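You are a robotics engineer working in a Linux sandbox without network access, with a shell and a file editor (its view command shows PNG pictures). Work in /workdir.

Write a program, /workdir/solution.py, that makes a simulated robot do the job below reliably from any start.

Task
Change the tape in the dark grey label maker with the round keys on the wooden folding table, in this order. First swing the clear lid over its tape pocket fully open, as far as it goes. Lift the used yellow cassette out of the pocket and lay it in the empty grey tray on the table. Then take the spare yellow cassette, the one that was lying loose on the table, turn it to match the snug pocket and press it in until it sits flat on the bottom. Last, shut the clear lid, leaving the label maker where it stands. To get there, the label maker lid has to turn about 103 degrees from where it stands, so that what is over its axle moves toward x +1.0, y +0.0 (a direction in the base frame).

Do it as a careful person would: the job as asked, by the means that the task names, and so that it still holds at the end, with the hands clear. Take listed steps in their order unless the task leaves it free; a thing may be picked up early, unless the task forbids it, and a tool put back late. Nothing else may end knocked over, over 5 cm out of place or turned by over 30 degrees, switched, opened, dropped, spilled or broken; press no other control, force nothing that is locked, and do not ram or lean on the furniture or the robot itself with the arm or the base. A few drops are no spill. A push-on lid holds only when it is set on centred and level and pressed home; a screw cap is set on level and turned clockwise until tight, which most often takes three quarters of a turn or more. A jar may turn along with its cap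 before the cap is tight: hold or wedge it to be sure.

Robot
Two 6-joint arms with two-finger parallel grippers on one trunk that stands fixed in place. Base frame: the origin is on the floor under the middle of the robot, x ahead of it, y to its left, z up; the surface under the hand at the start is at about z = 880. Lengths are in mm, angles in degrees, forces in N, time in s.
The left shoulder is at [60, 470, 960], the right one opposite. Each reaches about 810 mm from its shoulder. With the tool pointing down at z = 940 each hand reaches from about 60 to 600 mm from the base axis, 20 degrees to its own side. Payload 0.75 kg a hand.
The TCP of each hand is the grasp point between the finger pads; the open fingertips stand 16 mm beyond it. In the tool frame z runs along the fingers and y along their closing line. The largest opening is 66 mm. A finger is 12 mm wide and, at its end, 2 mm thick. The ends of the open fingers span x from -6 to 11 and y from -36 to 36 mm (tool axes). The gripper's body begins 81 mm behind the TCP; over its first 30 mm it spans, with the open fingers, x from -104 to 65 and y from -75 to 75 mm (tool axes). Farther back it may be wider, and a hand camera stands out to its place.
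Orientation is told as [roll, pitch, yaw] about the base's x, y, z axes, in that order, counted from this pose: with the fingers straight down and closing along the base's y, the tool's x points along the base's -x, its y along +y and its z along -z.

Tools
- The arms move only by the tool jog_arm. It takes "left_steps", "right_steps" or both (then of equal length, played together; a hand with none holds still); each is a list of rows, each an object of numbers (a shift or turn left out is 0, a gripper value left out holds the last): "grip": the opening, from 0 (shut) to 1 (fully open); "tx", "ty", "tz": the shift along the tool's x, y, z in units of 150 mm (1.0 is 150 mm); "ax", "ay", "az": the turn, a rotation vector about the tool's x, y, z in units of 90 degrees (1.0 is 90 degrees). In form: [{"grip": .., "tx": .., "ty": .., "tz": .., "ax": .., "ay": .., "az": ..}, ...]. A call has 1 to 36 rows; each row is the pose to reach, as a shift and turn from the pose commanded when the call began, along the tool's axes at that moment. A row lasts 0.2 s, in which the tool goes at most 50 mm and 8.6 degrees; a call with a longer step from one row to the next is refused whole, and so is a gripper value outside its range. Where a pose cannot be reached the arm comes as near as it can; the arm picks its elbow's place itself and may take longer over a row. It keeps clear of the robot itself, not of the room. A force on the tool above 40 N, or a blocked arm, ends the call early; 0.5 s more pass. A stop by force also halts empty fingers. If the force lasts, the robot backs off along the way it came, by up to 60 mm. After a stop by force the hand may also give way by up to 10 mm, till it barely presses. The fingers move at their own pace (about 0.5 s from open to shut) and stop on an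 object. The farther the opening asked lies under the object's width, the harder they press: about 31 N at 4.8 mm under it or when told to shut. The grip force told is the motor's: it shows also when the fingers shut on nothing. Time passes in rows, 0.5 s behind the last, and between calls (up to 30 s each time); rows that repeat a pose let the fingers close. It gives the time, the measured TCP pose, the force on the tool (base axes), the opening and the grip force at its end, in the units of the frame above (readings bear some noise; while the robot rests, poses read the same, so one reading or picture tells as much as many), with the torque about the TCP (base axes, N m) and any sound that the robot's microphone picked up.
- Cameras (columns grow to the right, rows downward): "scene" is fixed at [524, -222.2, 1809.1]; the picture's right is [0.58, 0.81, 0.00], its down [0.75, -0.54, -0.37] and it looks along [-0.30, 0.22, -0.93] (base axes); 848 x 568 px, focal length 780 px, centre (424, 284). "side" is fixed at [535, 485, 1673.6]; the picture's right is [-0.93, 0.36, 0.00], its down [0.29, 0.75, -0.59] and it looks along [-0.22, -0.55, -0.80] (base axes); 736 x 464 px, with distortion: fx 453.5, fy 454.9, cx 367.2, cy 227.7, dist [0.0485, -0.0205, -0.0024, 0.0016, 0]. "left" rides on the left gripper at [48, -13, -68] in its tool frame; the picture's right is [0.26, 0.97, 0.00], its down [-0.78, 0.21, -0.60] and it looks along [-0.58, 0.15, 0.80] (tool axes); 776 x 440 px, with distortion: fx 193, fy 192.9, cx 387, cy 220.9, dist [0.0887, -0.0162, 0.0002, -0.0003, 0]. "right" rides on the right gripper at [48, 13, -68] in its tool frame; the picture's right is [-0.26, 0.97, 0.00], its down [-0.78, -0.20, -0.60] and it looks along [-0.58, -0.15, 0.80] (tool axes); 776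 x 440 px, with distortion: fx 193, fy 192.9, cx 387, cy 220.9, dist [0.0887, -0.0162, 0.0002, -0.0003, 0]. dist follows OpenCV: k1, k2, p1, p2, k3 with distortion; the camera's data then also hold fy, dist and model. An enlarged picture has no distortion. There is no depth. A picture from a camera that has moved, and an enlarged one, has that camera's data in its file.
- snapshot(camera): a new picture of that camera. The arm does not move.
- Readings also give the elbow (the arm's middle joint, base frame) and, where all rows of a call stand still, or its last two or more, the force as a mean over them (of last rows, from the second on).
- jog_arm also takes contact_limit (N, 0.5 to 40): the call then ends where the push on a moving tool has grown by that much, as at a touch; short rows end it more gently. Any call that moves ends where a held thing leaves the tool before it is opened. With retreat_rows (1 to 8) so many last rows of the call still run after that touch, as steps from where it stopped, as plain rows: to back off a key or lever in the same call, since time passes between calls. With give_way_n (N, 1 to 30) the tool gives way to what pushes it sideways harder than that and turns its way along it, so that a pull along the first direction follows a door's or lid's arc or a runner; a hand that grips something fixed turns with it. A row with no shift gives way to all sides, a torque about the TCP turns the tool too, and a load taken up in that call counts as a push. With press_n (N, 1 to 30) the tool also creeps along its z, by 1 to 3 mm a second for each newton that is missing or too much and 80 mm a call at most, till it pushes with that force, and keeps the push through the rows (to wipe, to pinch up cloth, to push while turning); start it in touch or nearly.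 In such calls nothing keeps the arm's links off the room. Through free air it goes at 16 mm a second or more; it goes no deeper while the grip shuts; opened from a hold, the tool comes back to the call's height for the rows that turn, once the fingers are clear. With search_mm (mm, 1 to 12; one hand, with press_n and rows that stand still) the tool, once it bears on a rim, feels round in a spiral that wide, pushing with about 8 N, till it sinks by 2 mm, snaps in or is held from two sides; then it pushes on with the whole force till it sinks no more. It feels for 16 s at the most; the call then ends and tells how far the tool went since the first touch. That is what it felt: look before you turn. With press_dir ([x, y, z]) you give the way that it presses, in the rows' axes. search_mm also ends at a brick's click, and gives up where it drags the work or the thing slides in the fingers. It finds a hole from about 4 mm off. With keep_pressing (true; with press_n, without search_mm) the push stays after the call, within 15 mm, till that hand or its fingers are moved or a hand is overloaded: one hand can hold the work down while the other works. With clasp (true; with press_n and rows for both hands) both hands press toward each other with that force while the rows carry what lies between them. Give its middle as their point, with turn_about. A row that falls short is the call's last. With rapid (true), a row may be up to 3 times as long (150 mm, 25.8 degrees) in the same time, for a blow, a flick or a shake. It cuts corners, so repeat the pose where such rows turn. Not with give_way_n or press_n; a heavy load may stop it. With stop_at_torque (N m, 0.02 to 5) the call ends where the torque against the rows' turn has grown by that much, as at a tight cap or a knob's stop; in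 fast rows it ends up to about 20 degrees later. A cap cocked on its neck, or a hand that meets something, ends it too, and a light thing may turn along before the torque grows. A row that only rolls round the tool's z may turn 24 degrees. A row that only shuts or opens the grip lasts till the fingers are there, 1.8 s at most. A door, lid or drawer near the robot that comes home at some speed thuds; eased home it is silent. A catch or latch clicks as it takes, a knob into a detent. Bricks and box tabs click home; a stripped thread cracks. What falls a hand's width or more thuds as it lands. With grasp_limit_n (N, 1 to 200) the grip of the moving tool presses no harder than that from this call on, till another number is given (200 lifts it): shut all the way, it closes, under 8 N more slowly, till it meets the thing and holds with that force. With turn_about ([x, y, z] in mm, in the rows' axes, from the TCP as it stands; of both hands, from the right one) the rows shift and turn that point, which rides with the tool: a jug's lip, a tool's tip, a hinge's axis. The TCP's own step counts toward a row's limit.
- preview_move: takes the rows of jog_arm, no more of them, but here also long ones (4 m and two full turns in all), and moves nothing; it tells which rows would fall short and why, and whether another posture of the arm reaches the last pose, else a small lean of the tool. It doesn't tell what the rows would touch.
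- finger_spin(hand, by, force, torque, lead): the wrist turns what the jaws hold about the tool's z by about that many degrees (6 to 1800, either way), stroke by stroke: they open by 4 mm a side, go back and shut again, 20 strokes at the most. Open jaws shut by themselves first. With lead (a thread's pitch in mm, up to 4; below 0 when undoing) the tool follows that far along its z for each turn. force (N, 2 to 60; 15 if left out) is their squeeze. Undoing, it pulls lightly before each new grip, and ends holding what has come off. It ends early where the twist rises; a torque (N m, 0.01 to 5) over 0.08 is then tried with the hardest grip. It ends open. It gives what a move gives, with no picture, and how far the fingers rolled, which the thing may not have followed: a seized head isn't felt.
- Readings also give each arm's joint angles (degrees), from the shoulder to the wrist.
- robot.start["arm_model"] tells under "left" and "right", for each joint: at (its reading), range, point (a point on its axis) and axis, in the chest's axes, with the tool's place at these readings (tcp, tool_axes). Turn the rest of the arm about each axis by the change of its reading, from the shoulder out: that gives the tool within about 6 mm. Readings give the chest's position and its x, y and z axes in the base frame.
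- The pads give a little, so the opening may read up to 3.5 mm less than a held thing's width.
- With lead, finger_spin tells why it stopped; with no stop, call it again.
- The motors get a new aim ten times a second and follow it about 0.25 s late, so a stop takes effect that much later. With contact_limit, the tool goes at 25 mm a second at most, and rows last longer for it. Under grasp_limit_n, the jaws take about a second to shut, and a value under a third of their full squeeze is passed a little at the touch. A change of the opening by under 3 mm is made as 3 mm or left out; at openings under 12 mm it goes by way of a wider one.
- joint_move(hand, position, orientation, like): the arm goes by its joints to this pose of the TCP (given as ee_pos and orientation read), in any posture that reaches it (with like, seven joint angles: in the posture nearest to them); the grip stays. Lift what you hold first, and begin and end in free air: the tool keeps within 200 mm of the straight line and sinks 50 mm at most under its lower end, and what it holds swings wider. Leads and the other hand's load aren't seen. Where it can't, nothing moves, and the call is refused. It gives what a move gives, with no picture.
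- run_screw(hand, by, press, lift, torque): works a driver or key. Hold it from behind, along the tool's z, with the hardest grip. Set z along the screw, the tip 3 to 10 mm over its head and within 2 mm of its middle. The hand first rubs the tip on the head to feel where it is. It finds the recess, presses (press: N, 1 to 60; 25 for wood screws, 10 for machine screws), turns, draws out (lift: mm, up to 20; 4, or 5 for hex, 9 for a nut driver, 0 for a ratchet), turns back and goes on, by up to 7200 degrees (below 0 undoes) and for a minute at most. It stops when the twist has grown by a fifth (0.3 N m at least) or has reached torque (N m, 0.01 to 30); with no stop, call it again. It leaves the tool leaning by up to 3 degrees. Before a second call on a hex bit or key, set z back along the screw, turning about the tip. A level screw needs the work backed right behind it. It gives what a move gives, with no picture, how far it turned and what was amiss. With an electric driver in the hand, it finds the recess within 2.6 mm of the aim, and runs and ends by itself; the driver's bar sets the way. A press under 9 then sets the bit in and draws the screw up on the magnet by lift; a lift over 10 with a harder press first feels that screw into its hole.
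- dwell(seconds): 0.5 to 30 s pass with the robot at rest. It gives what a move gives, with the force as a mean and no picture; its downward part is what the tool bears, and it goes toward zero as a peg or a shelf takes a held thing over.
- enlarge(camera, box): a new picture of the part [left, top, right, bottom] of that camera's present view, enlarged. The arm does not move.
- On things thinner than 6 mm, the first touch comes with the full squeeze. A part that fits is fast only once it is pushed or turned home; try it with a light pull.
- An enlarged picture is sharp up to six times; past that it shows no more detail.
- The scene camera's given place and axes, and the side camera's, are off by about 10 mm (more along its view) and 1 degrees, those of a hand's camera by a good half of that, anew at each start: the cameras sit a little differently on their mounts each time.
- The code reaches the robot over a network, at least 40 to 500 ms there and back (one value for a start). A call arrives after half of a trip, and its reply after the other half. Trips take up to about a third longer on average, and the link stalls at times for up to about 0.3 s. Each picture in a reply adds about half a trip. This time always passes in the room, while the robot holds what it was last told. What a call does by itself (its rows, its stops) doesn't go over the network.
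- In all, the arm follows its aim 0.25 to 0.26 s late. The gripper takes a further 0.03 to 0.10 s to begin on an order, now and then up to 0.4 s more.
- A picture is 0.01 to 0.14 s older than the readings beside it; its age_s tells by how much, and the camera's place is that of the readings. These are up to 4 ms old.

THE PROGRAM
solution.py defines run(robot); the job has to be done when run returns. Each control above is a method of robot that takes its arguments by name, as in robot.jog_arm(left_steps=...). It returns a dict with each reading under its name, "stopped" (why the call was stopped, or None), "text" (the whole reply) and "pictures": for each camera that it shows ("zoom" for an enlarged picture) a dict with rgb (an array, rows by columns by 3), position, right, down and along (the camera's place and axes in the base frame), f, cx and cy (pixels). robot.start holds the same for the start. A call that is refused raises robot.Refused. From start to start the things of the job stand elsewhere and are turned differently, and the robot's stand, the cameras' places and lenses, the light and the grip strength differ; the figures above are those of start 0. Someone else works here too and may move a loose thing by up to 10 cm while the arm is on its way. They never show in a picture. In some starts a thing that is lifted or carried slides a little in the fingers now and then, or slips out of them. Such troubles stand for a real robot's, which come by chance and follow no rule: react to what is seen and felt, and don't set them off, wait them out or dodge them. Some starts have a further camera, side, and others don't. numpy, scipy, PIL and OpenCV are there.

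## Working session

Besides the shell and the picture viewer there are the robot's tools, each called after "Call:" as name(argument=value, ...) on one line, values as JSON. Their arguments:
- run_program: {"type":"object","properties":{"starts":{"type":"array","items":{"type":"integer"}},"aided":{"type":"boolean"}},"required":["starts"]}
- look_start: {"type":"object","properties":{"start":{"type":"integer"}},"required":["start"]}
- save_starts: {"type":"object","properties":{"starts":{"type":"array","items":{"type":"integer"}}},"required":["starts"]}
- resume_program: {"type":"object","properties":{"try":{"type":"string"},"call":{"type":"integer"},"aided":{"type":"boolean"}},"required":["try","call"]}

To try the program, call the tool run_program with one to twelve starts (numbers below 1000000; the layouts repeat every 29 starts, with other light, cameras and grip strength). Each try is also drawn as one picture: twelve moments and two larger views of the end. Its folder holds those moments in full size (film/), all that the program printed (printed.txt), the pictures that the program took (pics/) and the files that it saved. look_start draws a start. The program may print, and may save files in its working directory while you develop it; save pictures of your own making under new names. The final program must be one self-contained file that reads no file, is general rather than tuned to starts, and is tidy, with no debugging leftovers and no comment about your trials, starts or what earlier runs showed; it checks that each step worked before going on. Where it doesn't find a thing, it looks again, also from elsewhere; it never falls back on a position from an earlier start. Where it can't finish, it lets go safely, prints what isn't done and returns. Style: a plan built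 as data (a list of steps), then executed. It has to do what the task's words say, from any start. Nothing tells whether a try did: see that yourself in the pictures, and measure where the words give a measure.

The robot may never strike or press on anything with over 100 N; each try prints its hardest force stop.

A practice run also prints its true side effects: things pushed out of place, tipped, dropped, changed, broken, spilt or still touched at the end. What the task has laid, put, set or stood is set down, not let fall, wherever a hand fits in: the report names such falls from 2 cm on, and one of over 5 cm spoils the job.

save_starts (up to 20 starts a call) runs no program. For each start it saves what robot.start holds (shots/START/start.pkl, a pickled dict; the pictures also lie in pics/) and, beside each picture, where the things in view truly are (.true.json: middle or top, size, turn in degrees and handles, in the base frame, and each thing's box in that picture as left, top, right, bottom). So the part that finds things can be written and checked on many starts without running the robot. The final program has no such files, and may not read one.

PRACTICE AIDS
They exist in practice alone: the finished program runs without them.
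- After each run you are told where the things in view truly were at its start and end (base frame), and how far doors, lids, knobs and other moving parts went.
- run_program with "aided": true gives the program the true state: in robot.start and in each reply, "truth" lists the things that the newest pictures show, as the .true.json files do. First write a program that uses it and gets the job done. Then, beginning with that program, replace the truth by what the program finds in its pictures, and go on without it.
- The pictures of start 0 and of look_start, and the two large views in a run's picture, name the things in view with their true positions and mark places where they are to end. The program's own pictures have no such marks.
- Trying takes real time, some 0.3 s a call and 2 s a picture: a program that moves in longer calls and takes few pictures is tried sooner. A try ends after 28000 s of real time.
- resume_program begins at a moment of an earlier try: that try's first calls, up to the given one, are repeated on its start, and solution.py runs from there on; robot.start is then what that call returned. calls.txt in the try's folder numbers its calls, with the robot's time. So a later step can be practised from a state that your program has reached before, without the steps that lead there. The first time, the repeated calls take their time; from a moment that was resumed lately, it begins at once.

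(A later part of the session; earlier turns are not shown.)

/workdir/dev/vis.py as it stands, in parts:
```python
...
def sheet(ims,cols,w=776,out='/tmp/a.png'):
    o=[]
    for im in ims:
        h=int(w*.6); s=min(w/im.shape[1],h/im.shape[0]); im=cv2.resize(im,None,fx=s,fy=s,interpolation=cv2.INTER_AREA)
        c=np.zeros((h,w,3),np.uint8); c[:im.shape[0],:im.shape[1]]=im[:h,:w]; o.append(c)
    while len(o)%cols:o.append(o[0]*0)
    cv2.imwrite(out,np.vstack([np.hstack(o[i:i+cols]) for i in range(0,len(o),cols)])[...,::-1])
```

```bash
cd /workdir/dev; cat vis.py; cat m4.py; cat m5.py; cat e4.py
```

```text
from base import *
from scipy.optimize import least_squares
class View:
    def __init__(s,pic):
        s.rgb=pic['rgb']; s.img=s.rgb.astype(np.float32)
        s.pos=np.array(pic['position'],float)
        s.axes=Ro.from_matrix(np.array([pic['right'],pic['down'],pic['along']],float).T).as_matrix()
        s.f=A(pic['f'],pic.get('fy',pic['f'])); s.c=A(pic['cx'],pic['cy']); s.dist=np.array(pic.get('dist',np.zeros(5)),float)
    def project(s,P):
        d=(np.asarray(P)-s.pos)@s.axes
        z=np.maximum(d[...,2],1.); x,y=d[...,0]/z,d[...,1]/z
        k1,k2,p1,p2,k3=s.dist; r=np.minimum(x*x+y*y,4.5); g=1+k1*r+k2*r*r+k3*r**3
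        return np.stack([x*g+2*p1*x*y+p2*(r+2*x*x),y*g+p1*(r+2*y*y)+2*p2*x*y],-1)*s.f+s.c
    def sample(s,img,uv):
        uv=uv.astype(np.float32)
        return cv2.remap(img,uv[...,0],uv[...,1],cv2.INTER_LINEAR,borderMode=cv2.BORDER_CONSTANT,borderValue=(np.nan,)*3)
def ring(cx,cy,r,zs,n=24):
    a=np.linspace(0,2*np.pi,n,endpoint=False)
    return np.vstack([np.c_[cx+r*np.cos(a),cy+r*np.sin(a),np.full(n,z)] for z in zs])
def box(x,y,z): return np.array([[a,b,c] for a in x for b in y for c in z],float)
def rbox(x,y,z,r,e):
    out=[]
    for sx,cx in((-1,x[0]+r),(1,x[1]-r)):
        for sy,cy in((-1,y[0]+r),(1,y[1]-r)):
            for sz,cz in((-1,z[0]+e),(1,z[1]-e)):
                for b in np.radians([0,30,60,90]):
                    for a in np.radians([0,22.5,45,67.5,90]):
                        q=r-e+e*np.cos(b); out.append([cx+sx*q*np.cos(a),cy+sy*q*np.sin(a),cz+sz*e*np.sin(b)])
    return np.array(out)
def outline(v,W,gap):
    """samples on the silhouette of convex point set W (world): idx a, idx b, t, outward normal"""
    d=W-v.pos; c=d.mean(0)/np.linalg.norm(d.mean(0))
    if d[:,2].max()<-8 and -d[:,2].max()>(d@c).min(): c=A(0,0,-1)
    if (d@c).min()<3: return None
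    u=np.cross(c,np.eye(3)[np.argmin(abs(c))]); u/=np.linalg.norm(u)
    xy=np.c_[d@u,d@np.cross(c,u)]/(d@c)[:,None]
    a=cv2.convexHull(np.float32(xy*1000),returnPoints=False).ravel(); b=np.roll(a,-1)
    seen=np.cross(d[a],d[b]); ln=np.linalg.norm(seen,axis=1)/np.linalg.norm(d[a]+d[b],axis=1)*2; cum=np.r_[0,np.cumsum(ln)]
    at=np.arange(gap/2,cum[-1],gap); k=np.searchsorted(cum,at)-1; t=((at-cum[k])/ln[k])[:,None]
    a,b=a[k],b[k]; P=W[a]*(1-t)+W[b]*t; T=W[b]-W[a]; T/=np.linalg.norm(T,axis=1)[:,None]
    uv=v.project(P); tg=v.project(P+.1*T)-uv; n=np.c_[tg[:,1],-tg[:,0]]; n/=np.linalg.norm(n,axis=1)[:,None]+1e-9
    k=((P-v.pos)@v.axes[:,2]>10)&(uv>0).all(1)&(uv<v.rgb.shape[1::-1]).all(1)
    return (a[k],b[k],t[k],uv[k],n[k]) if k.any() else None
def find_edges(v,uv,n,reach,chan,least):
    s=np.linspace(-1,1,41)[None,:]*max(reach,5)
    col=v.sample(v.img,uv[:,None]+s[...,None]*n[:,None])
    pr=chan(col); k=max(2,int(round(1.5/(s[0,1]-s[0,0]))))
    g=np.nan_to_num(pr[:,:-2*k]-pr[:,2*k:],nan=-1e3); sm=s[0,k:-k]
    i=np.argmax(g*(1-.4*(sm/sm[-1])**2),1); r=np.arange(len(i)); top=g[r,i]
    w=np.clip(g-.5*top[:,None],0,None)*(np.abs(np.arange(g.shape[1])-i[:,None])<=2*k)
    off=(w*sm).sum(1)/(w.sum(1)+1e-9)
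    return off,(top>least)&(i>0)&(i<g.shape[1]-1)
lum=lambda c:c.mean(-1)
CH=dict(bright=(lum,25),dark=(lambda c:-lum(c),12),
 red=(lambda c:c[...,0]-c[...,2],25),green=(lambda c:c[...,1]-c[...,2],12),
 blue=(lambda c:255*(c[...,2]-c[...,0])/(c[...,2]+c[...,0]+30),20),
 yellow=(lambda c:255*(c[...,1]-c[...,2])/(c[...,1]+c[...,2]+30),25))
def maker(m):
    P=[('bright',box((m['d0'],m['d1']),(-m['dy'],m['dy']),(m['dz'],)))]
    key=lambda x,y,r:np.vstack([ring(x,y,r,(40,m['kz'])),ring(x,y,r-1.5,(46,))])
    P+=[('bright',key(-103,y,m['kr'])) for y in(-40,0,40)]
    P+=[('red',key(-138,35,m['cr'])),('green',key(-138,-35,m['cr']))]
    P+=[('dark',box((-32,32),(-60,60),(m['pz'],)))]
    P+=[('blue',np.vstack([rbox((m['b0'],-40),(-m['by'],m['by']),(0,40),m['br'],3),box((-39,m['px']),(-m['py'],m['py']),(4,m['pz']))]))]
    return P
M0=dict(d0=-75,d1=-53,dy=40,dz=40.2,kz=44.5,kr=12,cr=11,pz=43,b0=-158,by=68,br=12,px=39.5,py=67.5)
def matches(v,parts,R,t,reach,gap=2.):
    out=[]
    for j,(ch,P) in enumerate(parts):
        o=outline(v,P@R.T+t,gap)
        if o is None: continue
        a,b,w,uv,n=o
        px=v.f[0]/np.median(((P[a]*(1-w)+P[b]*w)@R.T+t-v.pos)@v.axes[:,2])
        off,ok=find_edges(v,uv,n,reach*px,*CH[ch])
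        out.append((j,a[ok],b[ok],w[ok],(uv+off[:,None]*n)[ok],n[ok]))
    return out
def resid(v,parts,R,t,ms):
    r=[]
    for j,a,b,w,uv,n in ms:
        P=parts[j][1]; W=(P[a]*(1-w)+P[b]*w)@R.T+t
        r.append(((v.project(W)-uv)*n).sum(1)*((W-v.pos)@v.axes[:,2])/v.f[0])
    return np.concatenate(r)
def fit(v,parts,R,t,reaches=(12,8,5,3,2,1.5),about=None):
    about=v.pos if about is None else about
    for reach in reaches:
        ms=matches(v,parts,R,t,reach)
        mv=lambda x:(rot(x[3:])@R,rot(x[3:])@(t-about)+about+x[:3])
        s=least_squares(lambda x:np.r_[resid(v,parts,*mv(x),ms),x[:3]*.01*reach,x[3:]*.01*reach],np.zeros(6),loss='cauchy',f_scale=reach/5)
        R,t=mv(s.x)
    return R,t,ms,resid(v,parts,R,t,ms)
def draw(v,parts,R,t,ms=()):
    im=v.rgb.copy()
    for ch,P in parts:
        o=outline(v,P@R.T+t,1.)
        if o:
            for u in o[3]:
                if abs(u).max()<5000: cv2.circle(im,tuple(np.round(u).astype(int).tolist()),0,(255,0,255))
    for m in ms:
        for u in m[4]: cv2.circle(im,tuple(np.round(u).astype(int).tolist()),1,(0,255,0))
    return im
def sheet(ims,cols,w=776,out='/tmp/a.png'):
    o=[]
    for im in ims:
        h=int(w*.6); s=min(w/im.shape[1],h/im.shape[0]); im=cv2.resize(im,None,fx=s,fy=s,interpolation=cv2.INTER_AREA)
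        c=np.zeros((h,w,3),np.uint8); c[:im.shape[0],:im.shape[1]]=im[:h,:w]; o.append(c)
    while len(o)%cols:o.append(o[0]*0)
    cv2.imwrite(out,np.vstack([np.hstack(o[i:i+cols]) for i in range(0,len(o),cols)])[...,::-1])
from vis import *
import glob
def fingers(m,w):
    P=np.array([[m['xa'],m['y0'],16],[m['xb'],m['y0'],16],[m['xa'],m['t0'],16],[m['xb'],m['t0'],16],
      [m['xa1'],m['y1'],-24],[m['xb1'],m['y1'],-24],[m['xa1'],m['t1'],-24],[m['xb1'],m['t1'],-24]])
    return [('dark',(P+[0,w/2,0])*[1,s,1]) for s in(-1,1)]
N=dict(xa=9,xb=-3,y0=0,t0=1.5,xa1=18,xb1=-14,y1=0,t1=13)
G={}
for f in sorted(glob.glob('../runs/006_*/log.pkl')):
    for l in pickle.load(open(f,'rb')):
        if l['tag'].startswith('fing'):
            h=l['tag'].split(':')[1]; v=View(l['pics']['zoom']); p=np.array(l['read'][h+'_ee_pos']); R=ori(l['read'][h+'_orientation'])
            v.pos=R.T@(v.pos-p); v.axes=R.T@v.axes
            G.setdefault((f[12:-8],h),dict(v=[],R=np.eye(3),t=np.zeros(3)))['v'].append((v,l['read'][h+'_width']))
keys=list(N)
for it,reach in enumerate([8,8,6,6,4,4,3,2,1.5,1,1,1]):
    H=np.eye(len(keys))*1e-3;g=0
    for k,e in G.items():
        for rep in range(2):
            ms=[matches(v,fingers(N,w),e['R'],e['t'],reach,gap=.7) for v,w in e['v']]
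            ms=[[(j,a[q],b[q],w[q],uv[q],n[q]) for j,a,b,w,uv,n in m for q in [(a<4)|(b<4)]] for m in ms]
            x0=np.r_[e['t'],rvec(e['R'])]
            cam=e['v'][0][0].pos
            def res(x,M=N):
                R=rot(x[3:]); return np.r_[np.concatenate([resid(v,fingers(M,w),R,x[:3],m) for (v,w),m in zip(e['v'],ms)]),x[:3]*.1,x[3:]*1.]
            s=least_squares(res,x0,loss='soft_l1',f_scale=reach/6); e['t'],e['R']=s.x[:3],rot(s.x[3:])
        r=res(s.x); e['r']=r; e['ms']=ms
        Jm=np.array([(res(s.x,{**N,q:N[q]+.02})-r)/.02 for q in keys]).T; Jp=np.array([(res(s.x+x)-r)/.01 for x in np.eye(6)*.01]).T
        w=1/np.sqrt(1+(r/(reach/6))**2); w[-6:]=1; Jm*=w[:,None]; Jp*=w[:,None]
        Jm-=Jp@np.linalg.lstsq(Jp,Jm,rcond=None)[0]; H=H+Jm.T@Jm; g=g+Jm.T@(r*w)
    N={k:round(float(N[k]-d),2) for k,d in zip(keys,np.linalg.solve(H,g))}
print(N); ims=[]
for k,e in G.items():
    print(k,e['t'],rvec(e['R']),len(e['r']),np.round(np.median(abs(e['r'])),3))
    for (v,w),m in zip(e['v'],e['ms']): ims.append(draw(v,fingers(N,w),e['R'],e['t'],m))
print(np.mean([e['t'] for e in G.values()],0))
pickle.dump({k:(e['R'],e['t']) for k,e in G.items()},open('eye.pkl','wb'))
sheet([ims[i] for i in(0,1,6,7)],2,640)
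from vis import *
from kin import Kin,JI
import glob
eye=pickle.load(open('eye.pkl','rb'))
def corrected(pic,read,h,key):
    v=View(pic); p=np.array(read[h+'_ee_pos']); R=ori(read[h+'_orientation']); Re,te=eye[(key,h)]
    v.pos=p+R@Re.T@(R.T@(v.pos-p)-te); v.axes=R@Re.T@R.T@v.axes
    return v,p,R
def cass(m): return [('yellow',rbox((-m['l'],m['l']),(-m['w'],m['w']),(0,m['h']),m['r'],m['e']))]
C=dict(l=30,w=22,h=18,r=4,e=3); ims=[]; F=[]
for f in sorted(glob.glob('../runs/006_*/log.pkl')):
    for l in pickle.load(open(f,'rb')):
        if l['tag'].startswith('spare'):
            v,p,R0=corrected(l['pics']['zoom'],l['read'],'left',f[12:-8]); T=l['T']['spare tape cassette']
            Rt=rot([0,0,T['yaw']]); S=np.array(T['centre'])-[0,0,9]
            R,t,ms,r=fit(v,cass(C),Rt,S,reaches=(20,16,12,8,5,3,2,1.5),about=S); F.append([v,R,t,Rt,S,p,f])
keys=['r','e']
for it in range(5):
    H=0;g=0; P0=cass(C); PD=[cass({**C,k:C[k]+.05}) for k in keys]
    for e in F:
        v=e[0]; R,t,ms,r=fit(v,P0,e[1],e[2],reaches=(2,1.5),about=e[2]); e[1],e[2]=R,t
        Jm=np.array([(resid(v,P,R,t,ms)-r)/.05 for P in PD]).T
        Jp=np.array([(resid(v,P0,rot(x[3:])@R,t+x[:3],ms)-r)/.01 for x in np.eye(6)*.01]).T
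        w=1/np.sqrt(1+(r/.3)**2); Jm*=w[:,None]; Jp*=w[:,None]
        Jm-=Jp@np.linalg.lstsq(Jp,Jm,rcond=None)[0]; H=H+Jm.T@Jm; g=g+Jm.T@(r*w)
    C.update({k:round(float(C[k]-d),2) for k,d in zip(keys,np.linalg.solve(H,g))})
print(C)
for v,R,t,Rt,S,p,f in F:
    R,t,ms,r=fit(v,cass(C),R,t,reaches=(2,1.5),about=t); D=Rt@R.T
    print(f[12:-8],'dR',rvec(D),'dp',D@(p-t)+S-p,len(r),np.round(np.median(abs(r)),2)); ims.append(draw(v,cass(C),R,t,ms))
sheet(ims[:6],3,520)
# joint offset model
looks=pickle.load(open('looks.pkl','rb'))
for key in sorted({k for k,_ in eye}):
  st=pickle.load(open(f'../runs/006_{key}/log.pkl','rb'))[0]['read']
  for h in('left','right'):
    K=Kin(st,h); A_=[];b=[]
    for f,hh,read,R,t,B,n,pic in looks:
        if f=='006_'+key and hh==h and n>250:
            v0=View(pic); v,p,R0=corrected(pic,read,h,key)
            Q=v.axes@v0.axes.T; R,t=Q@R,Q@(t-v0.pos)+v.pos
            dp=R.T@(p-t)+B-p; q=np.array(read[h+'_joint angles'])[JI]
            print(key[5:],h[0],'dR',rvec(R.T),'dp',dp,'dq',np.degrees(np.linalg.solve(K.fk(q)[2],np.r_[dp,np.radians(rvec(R.T))])),'q',q.round()) if key in('start7','start13','start9') else 0
def run(robot):
    d=Dev(robot)
    B=np.array(d.T['label maker tape bay']['top']); B[2]=0
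    S=np.array(d.T['spare tape cassette']['centre']); yaw=d.T['spare tape cassette']['yaw']
    g=lambda *a,**k:d.go(*a,quiet=True,hold=2,**k)
    g('right',[330,-330,1100],ori([0,0,0])); g('left',[330,330,1100],ori([0,0,0]))
    d.snap('scene','sc'); d.zoom_at('scene',B+[-60,0,920],190,'maker')
    for h in('left','right'):
        for gr in (.45,1):
            g(h,d.cmd[h][0],grip=gr); d.note(robot.dwell(seconds=.5),'dw')
            d.zoom(h,[258,140,518,287],'fing')
    for h,s in(('left',1),('right',-1)):
        for off,o in [((-130,40,1030),(0,-10,-30)),((-70,0,1030),(0,-30,0)),((-45,0,1000),(0,-32,0)),((-30,70,1000),(-35,0,0)),((-40,60,1000),(0,-35,-80))]:
            p=B+np.array(off)*[1,s,1]; R=ori(np.array(o)*[s,1,s])
            if np.linalg.norm(p-200*R[:,2]-[60,470*s,960])>590: continue
            g(h,p,R)
            d.zoom(h,[128,0,648,295],'look')
        if h=='left':
            for dy in (90,180):
                y=(yaw+dy+90+45)%180-135
                R=ori([0,-25,y]); g(h,[S[0],S[1],1040],R); g(h,S-90*R[:,2],R)
                d.zoom(h,[208,40,568,244],'spare'); g(h,[S[0],S[1],1040],R)
        g(h,[330,330*s,1100],ori([0,0,0]))
    d.save()
```

View /workdir/start0/pics/000_scene.png

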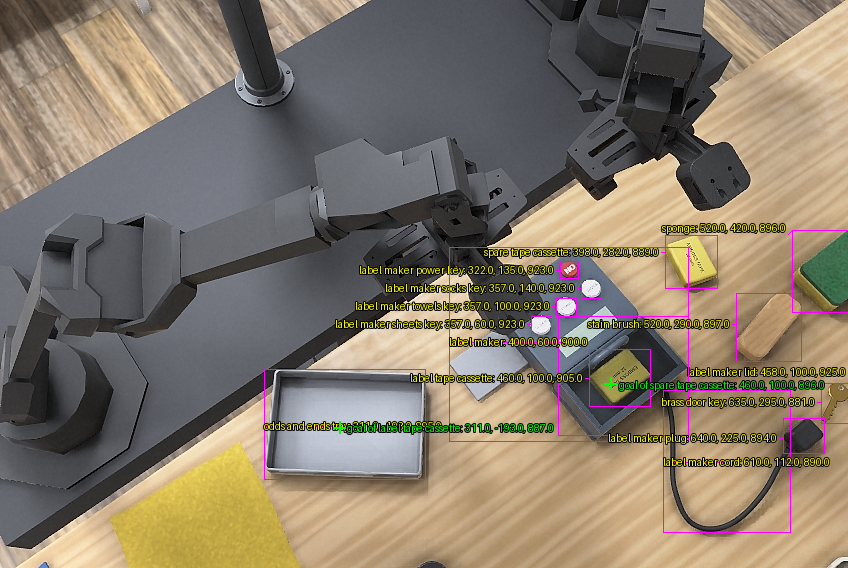

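```bash
cd /workdir/dev; cat sheet.py; python3 -c "
from vis import *
L=pickle.load(open('../runs/003_start0/log.pkl','rb'))
for i,l in enumerate(L): print(i,l['tag'],list(l['pics']), l['read']['left_ee_pos'], l['read']['left_orientation'])
"; cat ../shots/0/pics/000_scene.true.json | head -c 3000
```

```text
import sys,glob,cv2,numpy as np
# usage: sheet.py run cols width n1 n2 ...
run,cols,w=sys.argv[1],int(sys.argv[2]),int(sys.argv[3])
ims=[]
for n in sys.argv[4:]:
    for f in sorted(glob.glob(f'{run}/pics/{int(n):03d}_*.png')):
        im=cv2.imread(f); h=int(w*.62)
        s=min(w/im.shape[1],h/im.shape[0]); im=cv2.resize(im,None,fx=s,fy=s,interpolation=cv2.INTER_AREA)
        c=np.zeros((h,w,3),np.uint8); c[:im.shape[0],:im.shape[1]]=im[:h,:w]
        cv2.putText(c,f.split('/')[-1][:-4],(4,16),0,.55,(0,0,255),2); ims.append(c)
while len(ims)%cols: ims.append(ims[0]*0)
cv2.imwrite('/tmp/sheet.png',np.vstack([np.hstack(ims[i:i+cols]) for i in range(0,len(ims),cols)]))
0 start ['scene', 'right', 'left', 'side'] [306.4, 177.7, 1098.7] [0.5, 0.6, 0.0]
1 park [] [306.0, 177.4, 1098.7] [0.4, 0.7, -0.1]
2 sc ['scene'] [306.0, 177.4, 1098.7] [0.4, 0.7, -0.1]
3 maker:scene ['zoom'] [306.0, 177.4, 1098.7] [0.4, 0.7, -0.1]
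4 maker:side ['zoom'] [306.0, 177.4, 1098.7] [0.4, 0.7, -0.1]
5 grip [] [306.1, 177.5, 1098.8] [0.4, 0.7, 0.0]
6 fing ['left'] [306.1, 177.5, 1098.8] [0.4, 0.7, 0.0]
7 fingz:left ['zoom'] [306.1, 177.5, 1098.8] [0.4, 0.7, 0.0]
8 grip [] [306.4, 177.8, 1098.8] [0.5, 0.6, 0.0]
9 fing ['left'] [306.4, 177.8, 1098.8] [0.5, 0.6, 0.0]
10 fingz:left ['zoom'] [306.4, 177.8, 1098.8] [0.5, 0.6, 0.0]
11 grip [] [306.5, 178.0, 1098.9] [0.6, 0.5, 0.0]
12 fing ['left'] [306.5, 178.0, 1098.9] [0.6, 0.5, 0.0]
13 fingz:left ['zoom'] [306.5, 178.0, 1098.9] [0.6, 0.5, 0.0]
14 grip [] [306.1, 177.7, 1099.0] [0.5, 0.6, -0.1]
15 fing ['left'] [306.1, 177.7, 1099.0] [0.5, 0.6, -0.1]
16 fingz:left ['zoom'] [306.1, 177.7, 1099.0] [0.5, 0.6, -0.1]
17 grip [] [305.9, 177.4, 1099.0] [0.4, 0.7, -0.1]
18 fing ['left'] [305.9, 177.4, 1099.0] [0.4, 0.7, -0.1]
19 fingz:left ['zoom'] [305.9, 177.4, 1099.0] [0.4, 0.7, -0.1]
20 look [] [368.4, 102.5, 1025.6] [0.1, 0.2, -0.2]
21 look ['left'] [368.4, 102.5, 1025.6] [0.1, 0.2, -0.2]
22 lookz:left ['zoom'] [368.4, 102.5, 1025.6] [0.1, 0.2, -0.2]
23 look [] [400.8, 127.3, 988.7] [0.6, -8.8, -19.9]
24 look ['left'] [400.8, 127.3, 988.7] [0.6, -8.8, -19.9]
25 lookz:left ['zoom'] [400.8, 127.3, 988.7] [0.6, -8.8, -19.9]
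26 look [] [401.5, 97.9, 1010.6] [0.9, -29.4, -0.6]
27 look ['left'] [401.5, 97.9, 1010.6] [0.9, -29.4, -0.6]
28 lookz:left ['zoom'] [401.5, 97.9, 1010.6] [0.9, -29.4, -0.6]
29 look [] [418.6, 98.6, 996.9] [-0.7, -30.3, 0.1]
30 look ['left'] [418.6, 98.6, 996.9] [-0.7, -30.3, 0.1]
31 lookz:left ['zoom'] [418.6, 98.6, 996.9] [-0.7, -30.3, 0.1]
32 look [] [429.5, 98.9, 977.7] [-0.7, -30.3, 0.1]
33 look ['left'] [429.5, 98.9, 977.7] [-0.7, -30.3, 0.1]
34 lookz:left ['zoom'] [429.5, 98.9, 977.7] [-0.7, -30.3, 0.1]
35 hand:side ['zoom'] [429.5, 98.9, 977.7] [-0.7, -30.3, 0.1]
36 hand:scene ['zoom'] [429.5, 98.9, 977.7] [-0.7, -30.3, 0.1]
37 look [] [438.6, 169.9, 977.9] [-1.0, -18.8, -59.7]
38 look ['left'] [438.6, 169.9, 977.9] [-1.0, -18.8, -59.7]
39 lookz:left ['zoom'] [438.6, 169.9, 977.9] [-1.0, -18.8, -59.7]
40 look [] [428.0, 140.9, 991.0] [-0.2, -30.2, -90.0]
41 look ['left'] [428.0, 140.9, 991.0] [-0.2, -30.2, -90.0]
42 lookz:left ['zoom'] [428.0, 140.9, 991.0] [-0.2, -30.2, -90.0]
43 hand:side ['zoom'] [428.0, 140.9, 991.0] [-0.2, -30.2, -90.0]
44 hand:scene ['zoom'] [428.0, 140.9, 991.0] [-0.2, -30.2, -90.0]
45 look [] [379.7, 161.5, 1021.9] [-0.4, -10.0, 30.1]
46 look ['left'] [379.7, 161.5, 1021.9] [-0.4, -10.0, 30.1]
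47 lookz:left ['zoom'] [379.7, 161.5, 1021.9] [-0.4, -10.0, 30.1]
48 hand:side ['zoom'] [379.7, 161.5, 1021.9] [-0.4, -10.0, 30.1]
49 hand:scene ['zoom'] [379.7, 161.5, 1021.9] [-0.4, -10.0, 30.1]
50 show [] [301.1, 119.3, 1079.1] [-69.9, -0.2, -0.1]
51 show [] [300.9, 119.5, 1079.0] [-70.1, -0.1, -0.1]
52 other ['right'] [300.9, 119.5, 1079.0] [-70.1, -0.1, -0.1]
53 hand:scene ['zoom'] [300.9, 119.5, 1079.0] [-70.1, -0.1, -0.1]
54 hand:side ['zoom'] [300.9, 119.5, 1079.0] [-70.1, -0.1, -0.1]
55 show [] [299.6, 120.5, 1077.7] [-1.3, -69.7, -89.0]
56 other ['right'] [299.6, 120.5, 1077.7] [-1.3, -69.7, -89.0]
57 hand:scene ['zoom'] [299.6, 120.5, 1077.7] [-1.3, -69.7, -89.0]
58 hand:side ['zoom'] [299.6, 120.5, 1077.7] [-1.3, -69.7, -89.0]
{"time_s": 0.0, "things": [{"name": "label maker lid", "centre": [458.0, 100.0, 925.0], "handles": [[432.0, 100.0, 945.0]], "moves": "turns", "axis": [0.0, 1.0, 0.0], "pivot": [502.0, 100.0, 925.0], "now": -0.0, "shut_open": [0.0, 105.0], "box": [558, 316, 688, 435]}, {"name": "label tape cassette", "centre": [460.0, 100.0, 905.0], "size": [60.0, 44.0, 18.0], "yaw": -90.0, "tilt": 0, "foot_top_z": [896.0, 914.0], "box": [589, 349, 650, 406]}, {"name": "odds and ends tray", "centre": [311.0, -193.0, 895.0], "size": [180.0, 120.0, 30.0], "yaw": -128.0, "tilt": 0, "foot_top_z": [880.0, 910.0], "box": [264, 369, 425, 479]}, {"name": "spare tape cassette", "centre": [398.0, 282.0, 889.0], "size": [60.0, 44.0, 18.0], "yaw": -17.0, "tilt": 0, "foot_top_z": [880.0, 898.0], "box": [665, 235, 717, 288]}, {"name": "label maker tape bay", "top": [460.0, 100.0, 896.0], "size": [120.0, 64.0], "yaw": -90.0}, {"name": "label maker power key", "centre": [322.0, 135.0, 923.0], "handles": [[322.0, 135.0, 926.0]], "moves": "slides", "axis": [0.0, 0.0, -1.0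], "now": -0.0, "shut_open": [0.0, 4.0], "box": [560, 261, 578, 278]}, {"name": "label maker socks key", "centre": [357.0, 140.0, 923.0], "handles": [[357.0, 140.0, 926.0]], "moves": "slides", "axis": [0.0, 0.0, -1.0], "now": -0.0, "shut_open": [0.0, 4.0], "box": [581, 279, 601, 298]}, {"name": "label maker towels key", "centre": [357.0, 100.0, 923.0], "handles": [[357.0, 100.0, 926.0]], "moves": "slides", "axis": [0.0, 0.0, -1.0], "now": -0.0, "shut_open": [0.0, 4.0], "box": [556, 298, 576, 316]}, {"name": "label maker print key", "centre": [322.0, 65.0, 923.0], "handles": [[322.0, 65.0, 926.0]], "moves": "slides", "axis": [0.0, 0.0, -1.0], "now": -0.0, "shut_open": [0.0, 4.0]}, {"name": "label maker sheets key", "centre": [357.0, 60.0, 923.0], "handles": [[357.0, 60.0, 926.0]], "moves": "slides", "axis": [0.0, 0.0, -1.0], "now": -0.0, "shut_open": [0.0, 4.0], "box": [531, 316, 551, 335]}, {"name": "label maker", "centre": [400.0, 60.0, 900.0], "size": [220.0, 200.0, 40.0], "yaw": -90.0, "tilt": 0, "foot_top_z": [880.0, 920.0], "box": [449, 247, 688, 441]}, {"name": "stain brush", "centre": [520.0, 290.0, 897.0], "size": [95.0, 36.0, 34.0], "yaw": -80.0, "tilt": 0, "foot_top_z": [880.0, 914.0], "box": [736, 293, 801, 361]}, {"name": "label maker cord", "centre": [610.0, 112.0, 890.0], "corners": [[640.0, 202.0, 898.0], [504.0, 140.0, 889.0], [614.0, 62.0, 886.0], [659.0, 84.0, 889.0]], "top_z": 899.0, "box": [663, 390, 790, 532]}, {"name": "sponge", "centre": [520.0, 420.0, 896.0], "corners": [[550.0, 465.0, 883.0], [490.0, 465.0, 883.0], [490.0, 375.0, 909.0], [550.0, 375.0, 883.0]], "top_z": 912.0, "box": [792, 230, 848, 312]}, {"name": "label maker plug", "centre": [640.0, 225.0, 894.0], "size": [28.0, 44.0, 28.0], "yaw": 0.0, "tilt": 0, "foot_top_z": [880.0, 908.0],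 "box": [783, 418, 824, 453]}, {"name": "brass door key", "centre": [635.0, 295.0, 881.0], "size": [55.0, 24.0, 3.0], "yaw": -70.0, "tilt": 0, "foo
```

```bash
cd /workdir/dev; python3 -c "
from vis import *
L=pickle.load(open('../runs/003_start0/log.pkl','rb'))
sheet([list(L[i]['pics'].values())[0]['rgb'] for i in (3,25,31,39,42,43)],2,776)
"
```

```text
(no output)
```

View /tmp/a.png

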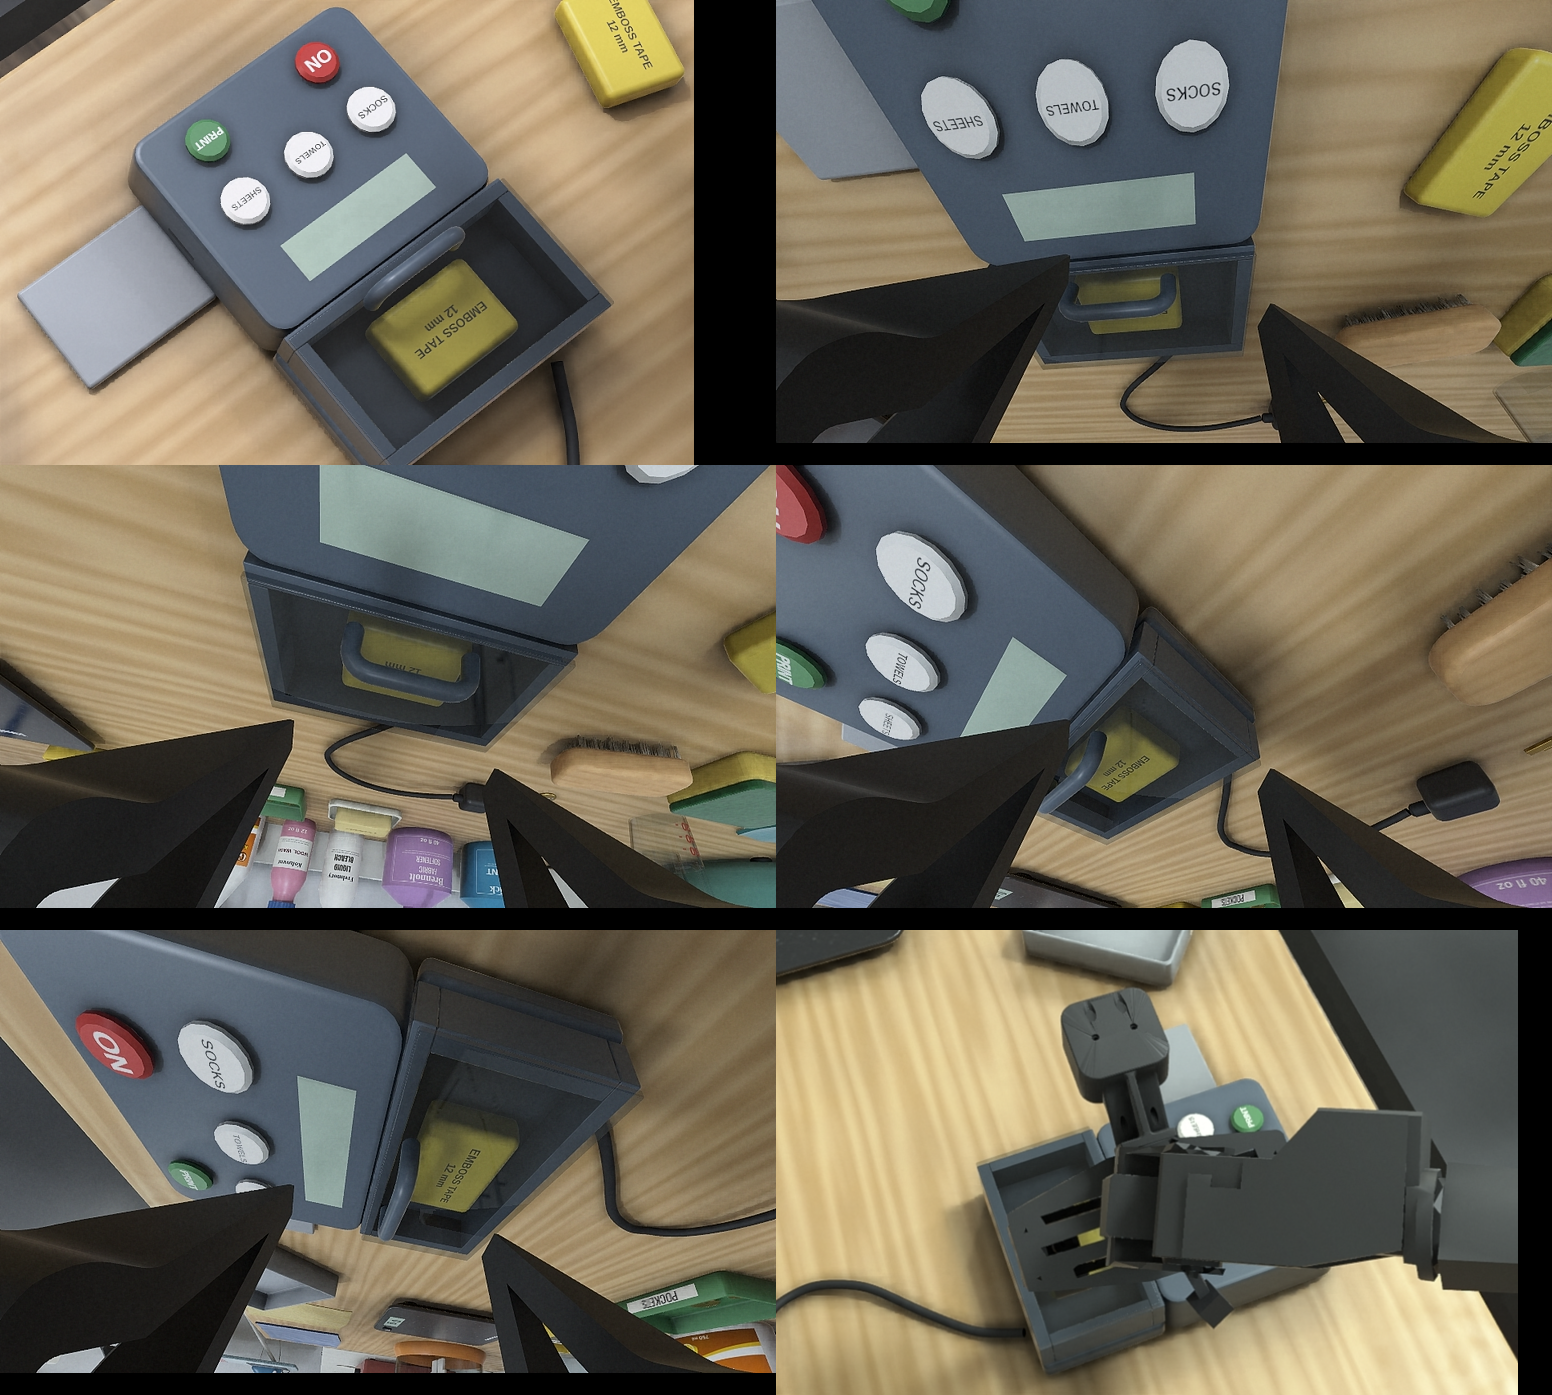

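```bash
cd /workdir/dev; python3 -c "
import pickle,numpy as np
L=pickle.load(open('../runs/006_start1/log.pkl','rb'))
s=L[0]['read']
print(s.keys()); print(s['arm_model']['left'])
for k,p in L[0]['pics'].items(): print(k,{a:b for a,b in p.items() if a!='rgb'},p['rgb'].shape)
for l in L:
    if l['tag'] in('fing:left','maker:scene','look:left'):
        p=l['pics']['zoom']; print(l['tag'],{a:b for a,b in p.items() if a!='rgb'},p['rgb'].shape)
" | cut -c1-900 | head -14; nproc; python3 -c "import cv2,numpy,sys;print(cv2.__version__,numpy.__version__,sys.version)"
python3 - <<'E'
import json,glob
for n in range(20):
    T={}
    for f in glob.glob(f'/workdir/shots/{n}/pics/*.true.json'):
        for t in json.load(open(f))['things']: T[t['name']]=t
    g=lambda k:(T[k].get('centre') or T[k].get('top'),T[k].get('yaw')) if k in T else None
    print(n,g('label maker tape bay'),g('spare tape cassette'),g('odds and ends tray'),'side' if glob.glob(f'/workdir/shots/{n}/pics/*side.png') else '')
E
```

```text
dict_keys(['stopped', 'clock', 'left_ee_pos', 'left_orientation', 'left_ft_force', 'left_moment', 'left_width', 'left_finger_force', 'left_joint angles', 'left_elbow', 'right_ee_pos', 'right_orientation', 'right_ft_force', 'right_moment', 'right_width', 'right_finger_force', 'right_joint angles', 'right_elbow', 'chest position', 'chest axes', 'truth', 'arm_model'])
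{'at': [59.6, 8.95, 0.0, 66.28, -0.03, 105.43, 59.45], 'range': [[-175.0, 175.0], [-104.0, 70.0], [0.0, 0.0], [2.0, 178.0], [-175.0, 175.0], [-105.0, 126.0], [-175.0, 175.0]], 'point': [[60.0, 470.0, -48.0], [60.0, 470.0, 0.0], [60.0, 470.0, 0.0], [113.4, 379.0, 287.1], [211.3, 212.2, 338.1], [260.2, 128.8, 363.6], [259.6, 129.9, 258.8]], 'axis': [[0.0, 0.0, -1.0], [0.8625, 0.5061, 0.0], [0.0, 0.0, 0.0], [0.8625, 0.5061, 0.0], [-0.4894, 0.834, -0.2549], [0.8624, 0.5062, 0.0005], [0.0054, -0.0102, 0.9999]], 'slides': [False, False, False, False, False, False, False], 'tcp': [259.2, 130.9, 163.8], 'tool_axes': [[-1.0, 0.0016, 0.0046], [0.0016, 0.9999, 0.0101], [-0.0046, 0.0102, -0.9999]]}
scene {'position': array([ 408.7,  102.3, 1835.5]), 'right': array([-0.7791,  0.627 ,  0.    ]), 'down': array([ 0.6056,  0.7525, -0.2587]), 'along': array([-0.1622, -0.2016, -0.9659]), 'f': 604.7, 'cx': 424.0, 'cy': 284.0, 'age_s': 0.091} (568, 848, 3)
right {'position': array([ 230. ,  -72.5, 1192.6]), 'right': array([ 0.2564,  0.9665, -0.0147]), 'down': array([ 0.7798, -0.1979,  0.5939]), 'along': array([ 0.5711, -0.1638, -0.8044]), 'f': 193.0, 'cx': 387.0, 'cy': 220.9, 'fy': 192.9, 'dist': array([ 0.0887, -0.0162,  0.0002, -0.0003,  0.    ]), 'model': 'radial', 'age_s': 0.026} (440, 776, 3)
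left {'position': array([ 211.8,  117.3, 1192.1]), 'right': array([-0.2529,  0.9674,  0.0096]), 'down': array([0.7801, 0.1981, 0.5935]), 'along': array([ 0.5723,  0.1576, -0.8048]), 'f': 193.0, 'cx': 387.0, 'cy': 220.9, 'fy': 192.9, 'dist': array([ 0.0887, -0.0162,  0.0002, -0.0003,  0.    ]), 'model': 'radial', 'age_s': 0.029} (440, 776, 3)
side {'position': array([ 484.7, -927.9, 1743.9]), 'right': array([0.9871, 0.1598, 0.    ]), 'down': array([ 0.1031, -0.6367, -0.7642]), 'along': array([-0.1221,  0.7544, -0.645 ]), 'f': 621.8, 'cx': 367.2, 'cy': 227.7, 'fy': 623.7, 'dist': array([ 0.0485, -0.0205, -0.0024,  0.0016,  0.    ]), 'model': 'radial', 'age_s': 0.084} (464, 736, 3)
maker:scene {'position': array([ 408.7,  102.3, 1835.5]), 'right': array([-0.7791,  0.627 ,  0.    ]), 'down': array([ 0.6056,  0.7525, -0.2587]), 'along': array([-0.1622, -0.2016, -0.9659]), 'f': 2044.4, 'cx': 484.9, 'cy': -152.1, 'age_s': 0.057} (568, 848, 3)
fing:left {'position': array([ 285.2,  317.6, 1165.1]), 'right': array([-2.604e-01,  9.655e-01,  4.000e-04]), 'down': array([0.7842, 0.2112, 0.5835]), 'along': array([ 0.5633,  0.1522, -0.8121]), 'f': 587.9, 'cx': 385.0, 'cy': 243.0, 'age_s': 0.035} (443, 776, 3)
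fing:left {'position': array([ 285.3,  317.7, 1165. ]), 'right': array([-0.2616,  0.9652, -0.001 ]), 'down': array([0.7843, 0.2131, 0.5825]), 'along': array([ 0.5625,  0.1515, -0.8128]), 'f': 587.9, 'cx': 385.0, 'cy': 243.0, 'age_s': 0.03} (443, 776, 3)
look:left {'position': array([ 268. ,  112.8, 1091.6]), 'right': array([ 0.2611,  0.9641, -0.048 ]), 'down': array([ 0.6805, -0.1486,  0.7176]), 'along': array([ 0.6847, -0.22  , -0.6949]), 'f': 307.0, 'cx': 386.2, 'cy': 325.9, 'age_s': 0.026} (443, 776, 3)
look:left {'position': array([ 313.3,   37. , 1067.2]), 'right': array([-0.2177,  0.9672, -0.1311]), 'down': array([0.3825, 0.2082, 0.9003]), 'along': array([ 0.898 ,  0.1458, -0.4153]), 'f': 307.0, 'cx': 386.2, 'cy': 325.9, 'age_s': 0.054} (443, 776, 3)
look:left {'position': array([ 336.5,   37.9, 1039.6]), 'right': array([-0.2136,  0.966 , -0.1455]), 'down': array([0.3427, 0.2136, 0.9149]), 'along': array([ 0.9148,  0.1455, -0.3767]), 'f': 307.0, 'cx': 386.2, 'cy': 325.9, 'age_s': 0.025} (443, 776, 3)
look:left {'position': array([ 385.5,  145.8, 1054.9]), 'right': array([-0.2663,  0.792 , -0.5495]), 'down': array([0.7779, 0.5131, 0.3627]), 'along': array([ 0.5692, -0.3309, -0.7527]), 'f': 307.0, 'cx': 386.2, 'cy': 325.9, 'age_s': 0.032} (443, 776, 3)
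look:left {'position': array([ 396.7,  183.4, 1019.8]), 'right': array([ 0.9098,  0.3771, -0.1733]), 'down': array([ 0.2832, -0.2591,  0.9234]), 'along': array([ 0.3033, -0.8892, -0.3426]), 'f': 307.0, 'cx': 386.2, 'cy': 325.9, 'age_s': 0.033} (443, 776, 3)
2
4.12.0 2.3.5 3.13.15 (main, Aug  5 2026, 12:25:43) [GCC 15.3.0]
0 ([460.0, 100.0, 896.0], -90.0) ([398.0, 282.0, 889.0], -17.0) ([311.0, -193.0, 895.0], -128.0) side
1 ([460.0, 50.0, 896.0], -90.0) ([317.0, 235.0, 889.0], 39.0) ([319.0, -237.0, 895.0], 149.0) side
2 ([460.0, 100.0, 896.0], -90.0) ([396.0, 388.0, 889.0], -152.0) ([333.0, -170.0, 895.0], 67.0) side
3 ([460.0, 50.0, 896.0], -90.0) ([352.0, 239.0, 889.0], -5.0) ([358.0, -246.0, 895.0], -143.0) side
4 ([460.0, 50.0, 896.0], -90.0) ([387.0, 266.0, 889.0], -50.0) ([309.0, -247.0, 895.0], -168.0) side
5 ([460.0, 50.0, 896.0], -90.0) ([443.0, 312.0, 889.0], 4.0) ([347.0, -230.0, 895.0], -62.0) side
6 ([510.0, 50.0, 896.0], -90.0) ([481.0, 174.0, 889.0], 154.0) ([378.0, -253.0, 895.0], 157.0) side
7 ([460.0, 0.0, 896.0], -90.0) ([433.0, 282.0, 889.0], 104.0) ([367.0, -318.0, 895.0], 10.0) side
8 ([460.0, 50.0, 896.0], -90.0) ([358.0, 237.0, 889.0], 152.0) ([324.0, -241.0, 895.0], 22.0) side
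9 ([460.0, -50.0, 896.0], -90.0) ([412.0, 154.0, 889.0], -120.0) ([326.0, -333.0, 895.0], 82.0) side
10 ([510.0, 50.0, 896.0], -90.0) ([436.0, 317.0, 889.0], 70.0) ([380.0, -226.0, 895.0], -13.0) side
11 ([460.0, 50.0, 896.0], -90.0) ([436.0, 305.0, 889.0], -93.0) ([372.0, -191.0, 895.0], -2.0) side
12 ([460.0, 50.0, 896.0], -90.0) ([365.0, 206.0, 889.0], 27.0) ([389.0, -238.0, 895.0], 106.0) side
13 ([460.0, 50.0, 896.0], -90.0) ([427.0, 195.0, 889.0], 3.0) ([308.0, -197.0, 895.0], -10.0) side
14 ([460.0, 50.0, 896.0], -90.0) ([308.0, 240.0, 889.0], 114.0) ([319.0, -227.0, 895.0], -177.0) side
15 ([460.0, 50.0, 896.0], -90.0) ([378.0, 330.0, 889.0], -14.0) ([307.0, -191.0, 895.0], -173.0) side
16 ([510.0, 0.0, 896.0], -90.0) ([357.0, 153.0, 889.0], 148.0) ([414.0, -286.0, 895.0], -88.0) side
17 ([460.0, 50.0, 896.0], -90.0) ([437.0, 248.0, 889.0], -64.0) ([364.0, -229.0, 895.0], 72.0) side
18 ([460.0, 0.0, 896.0], -90.0) ([357.0, 127.0, 889.0], -33.0) ([344.0, -297.0, 895.0], 75.0) side
19 ([460.0, 50.0, 896.0], -90.0) ([401.0, 238.0, 889.0], 101.0) ([312.0, -247.0, 895.0], 90.0) side
```

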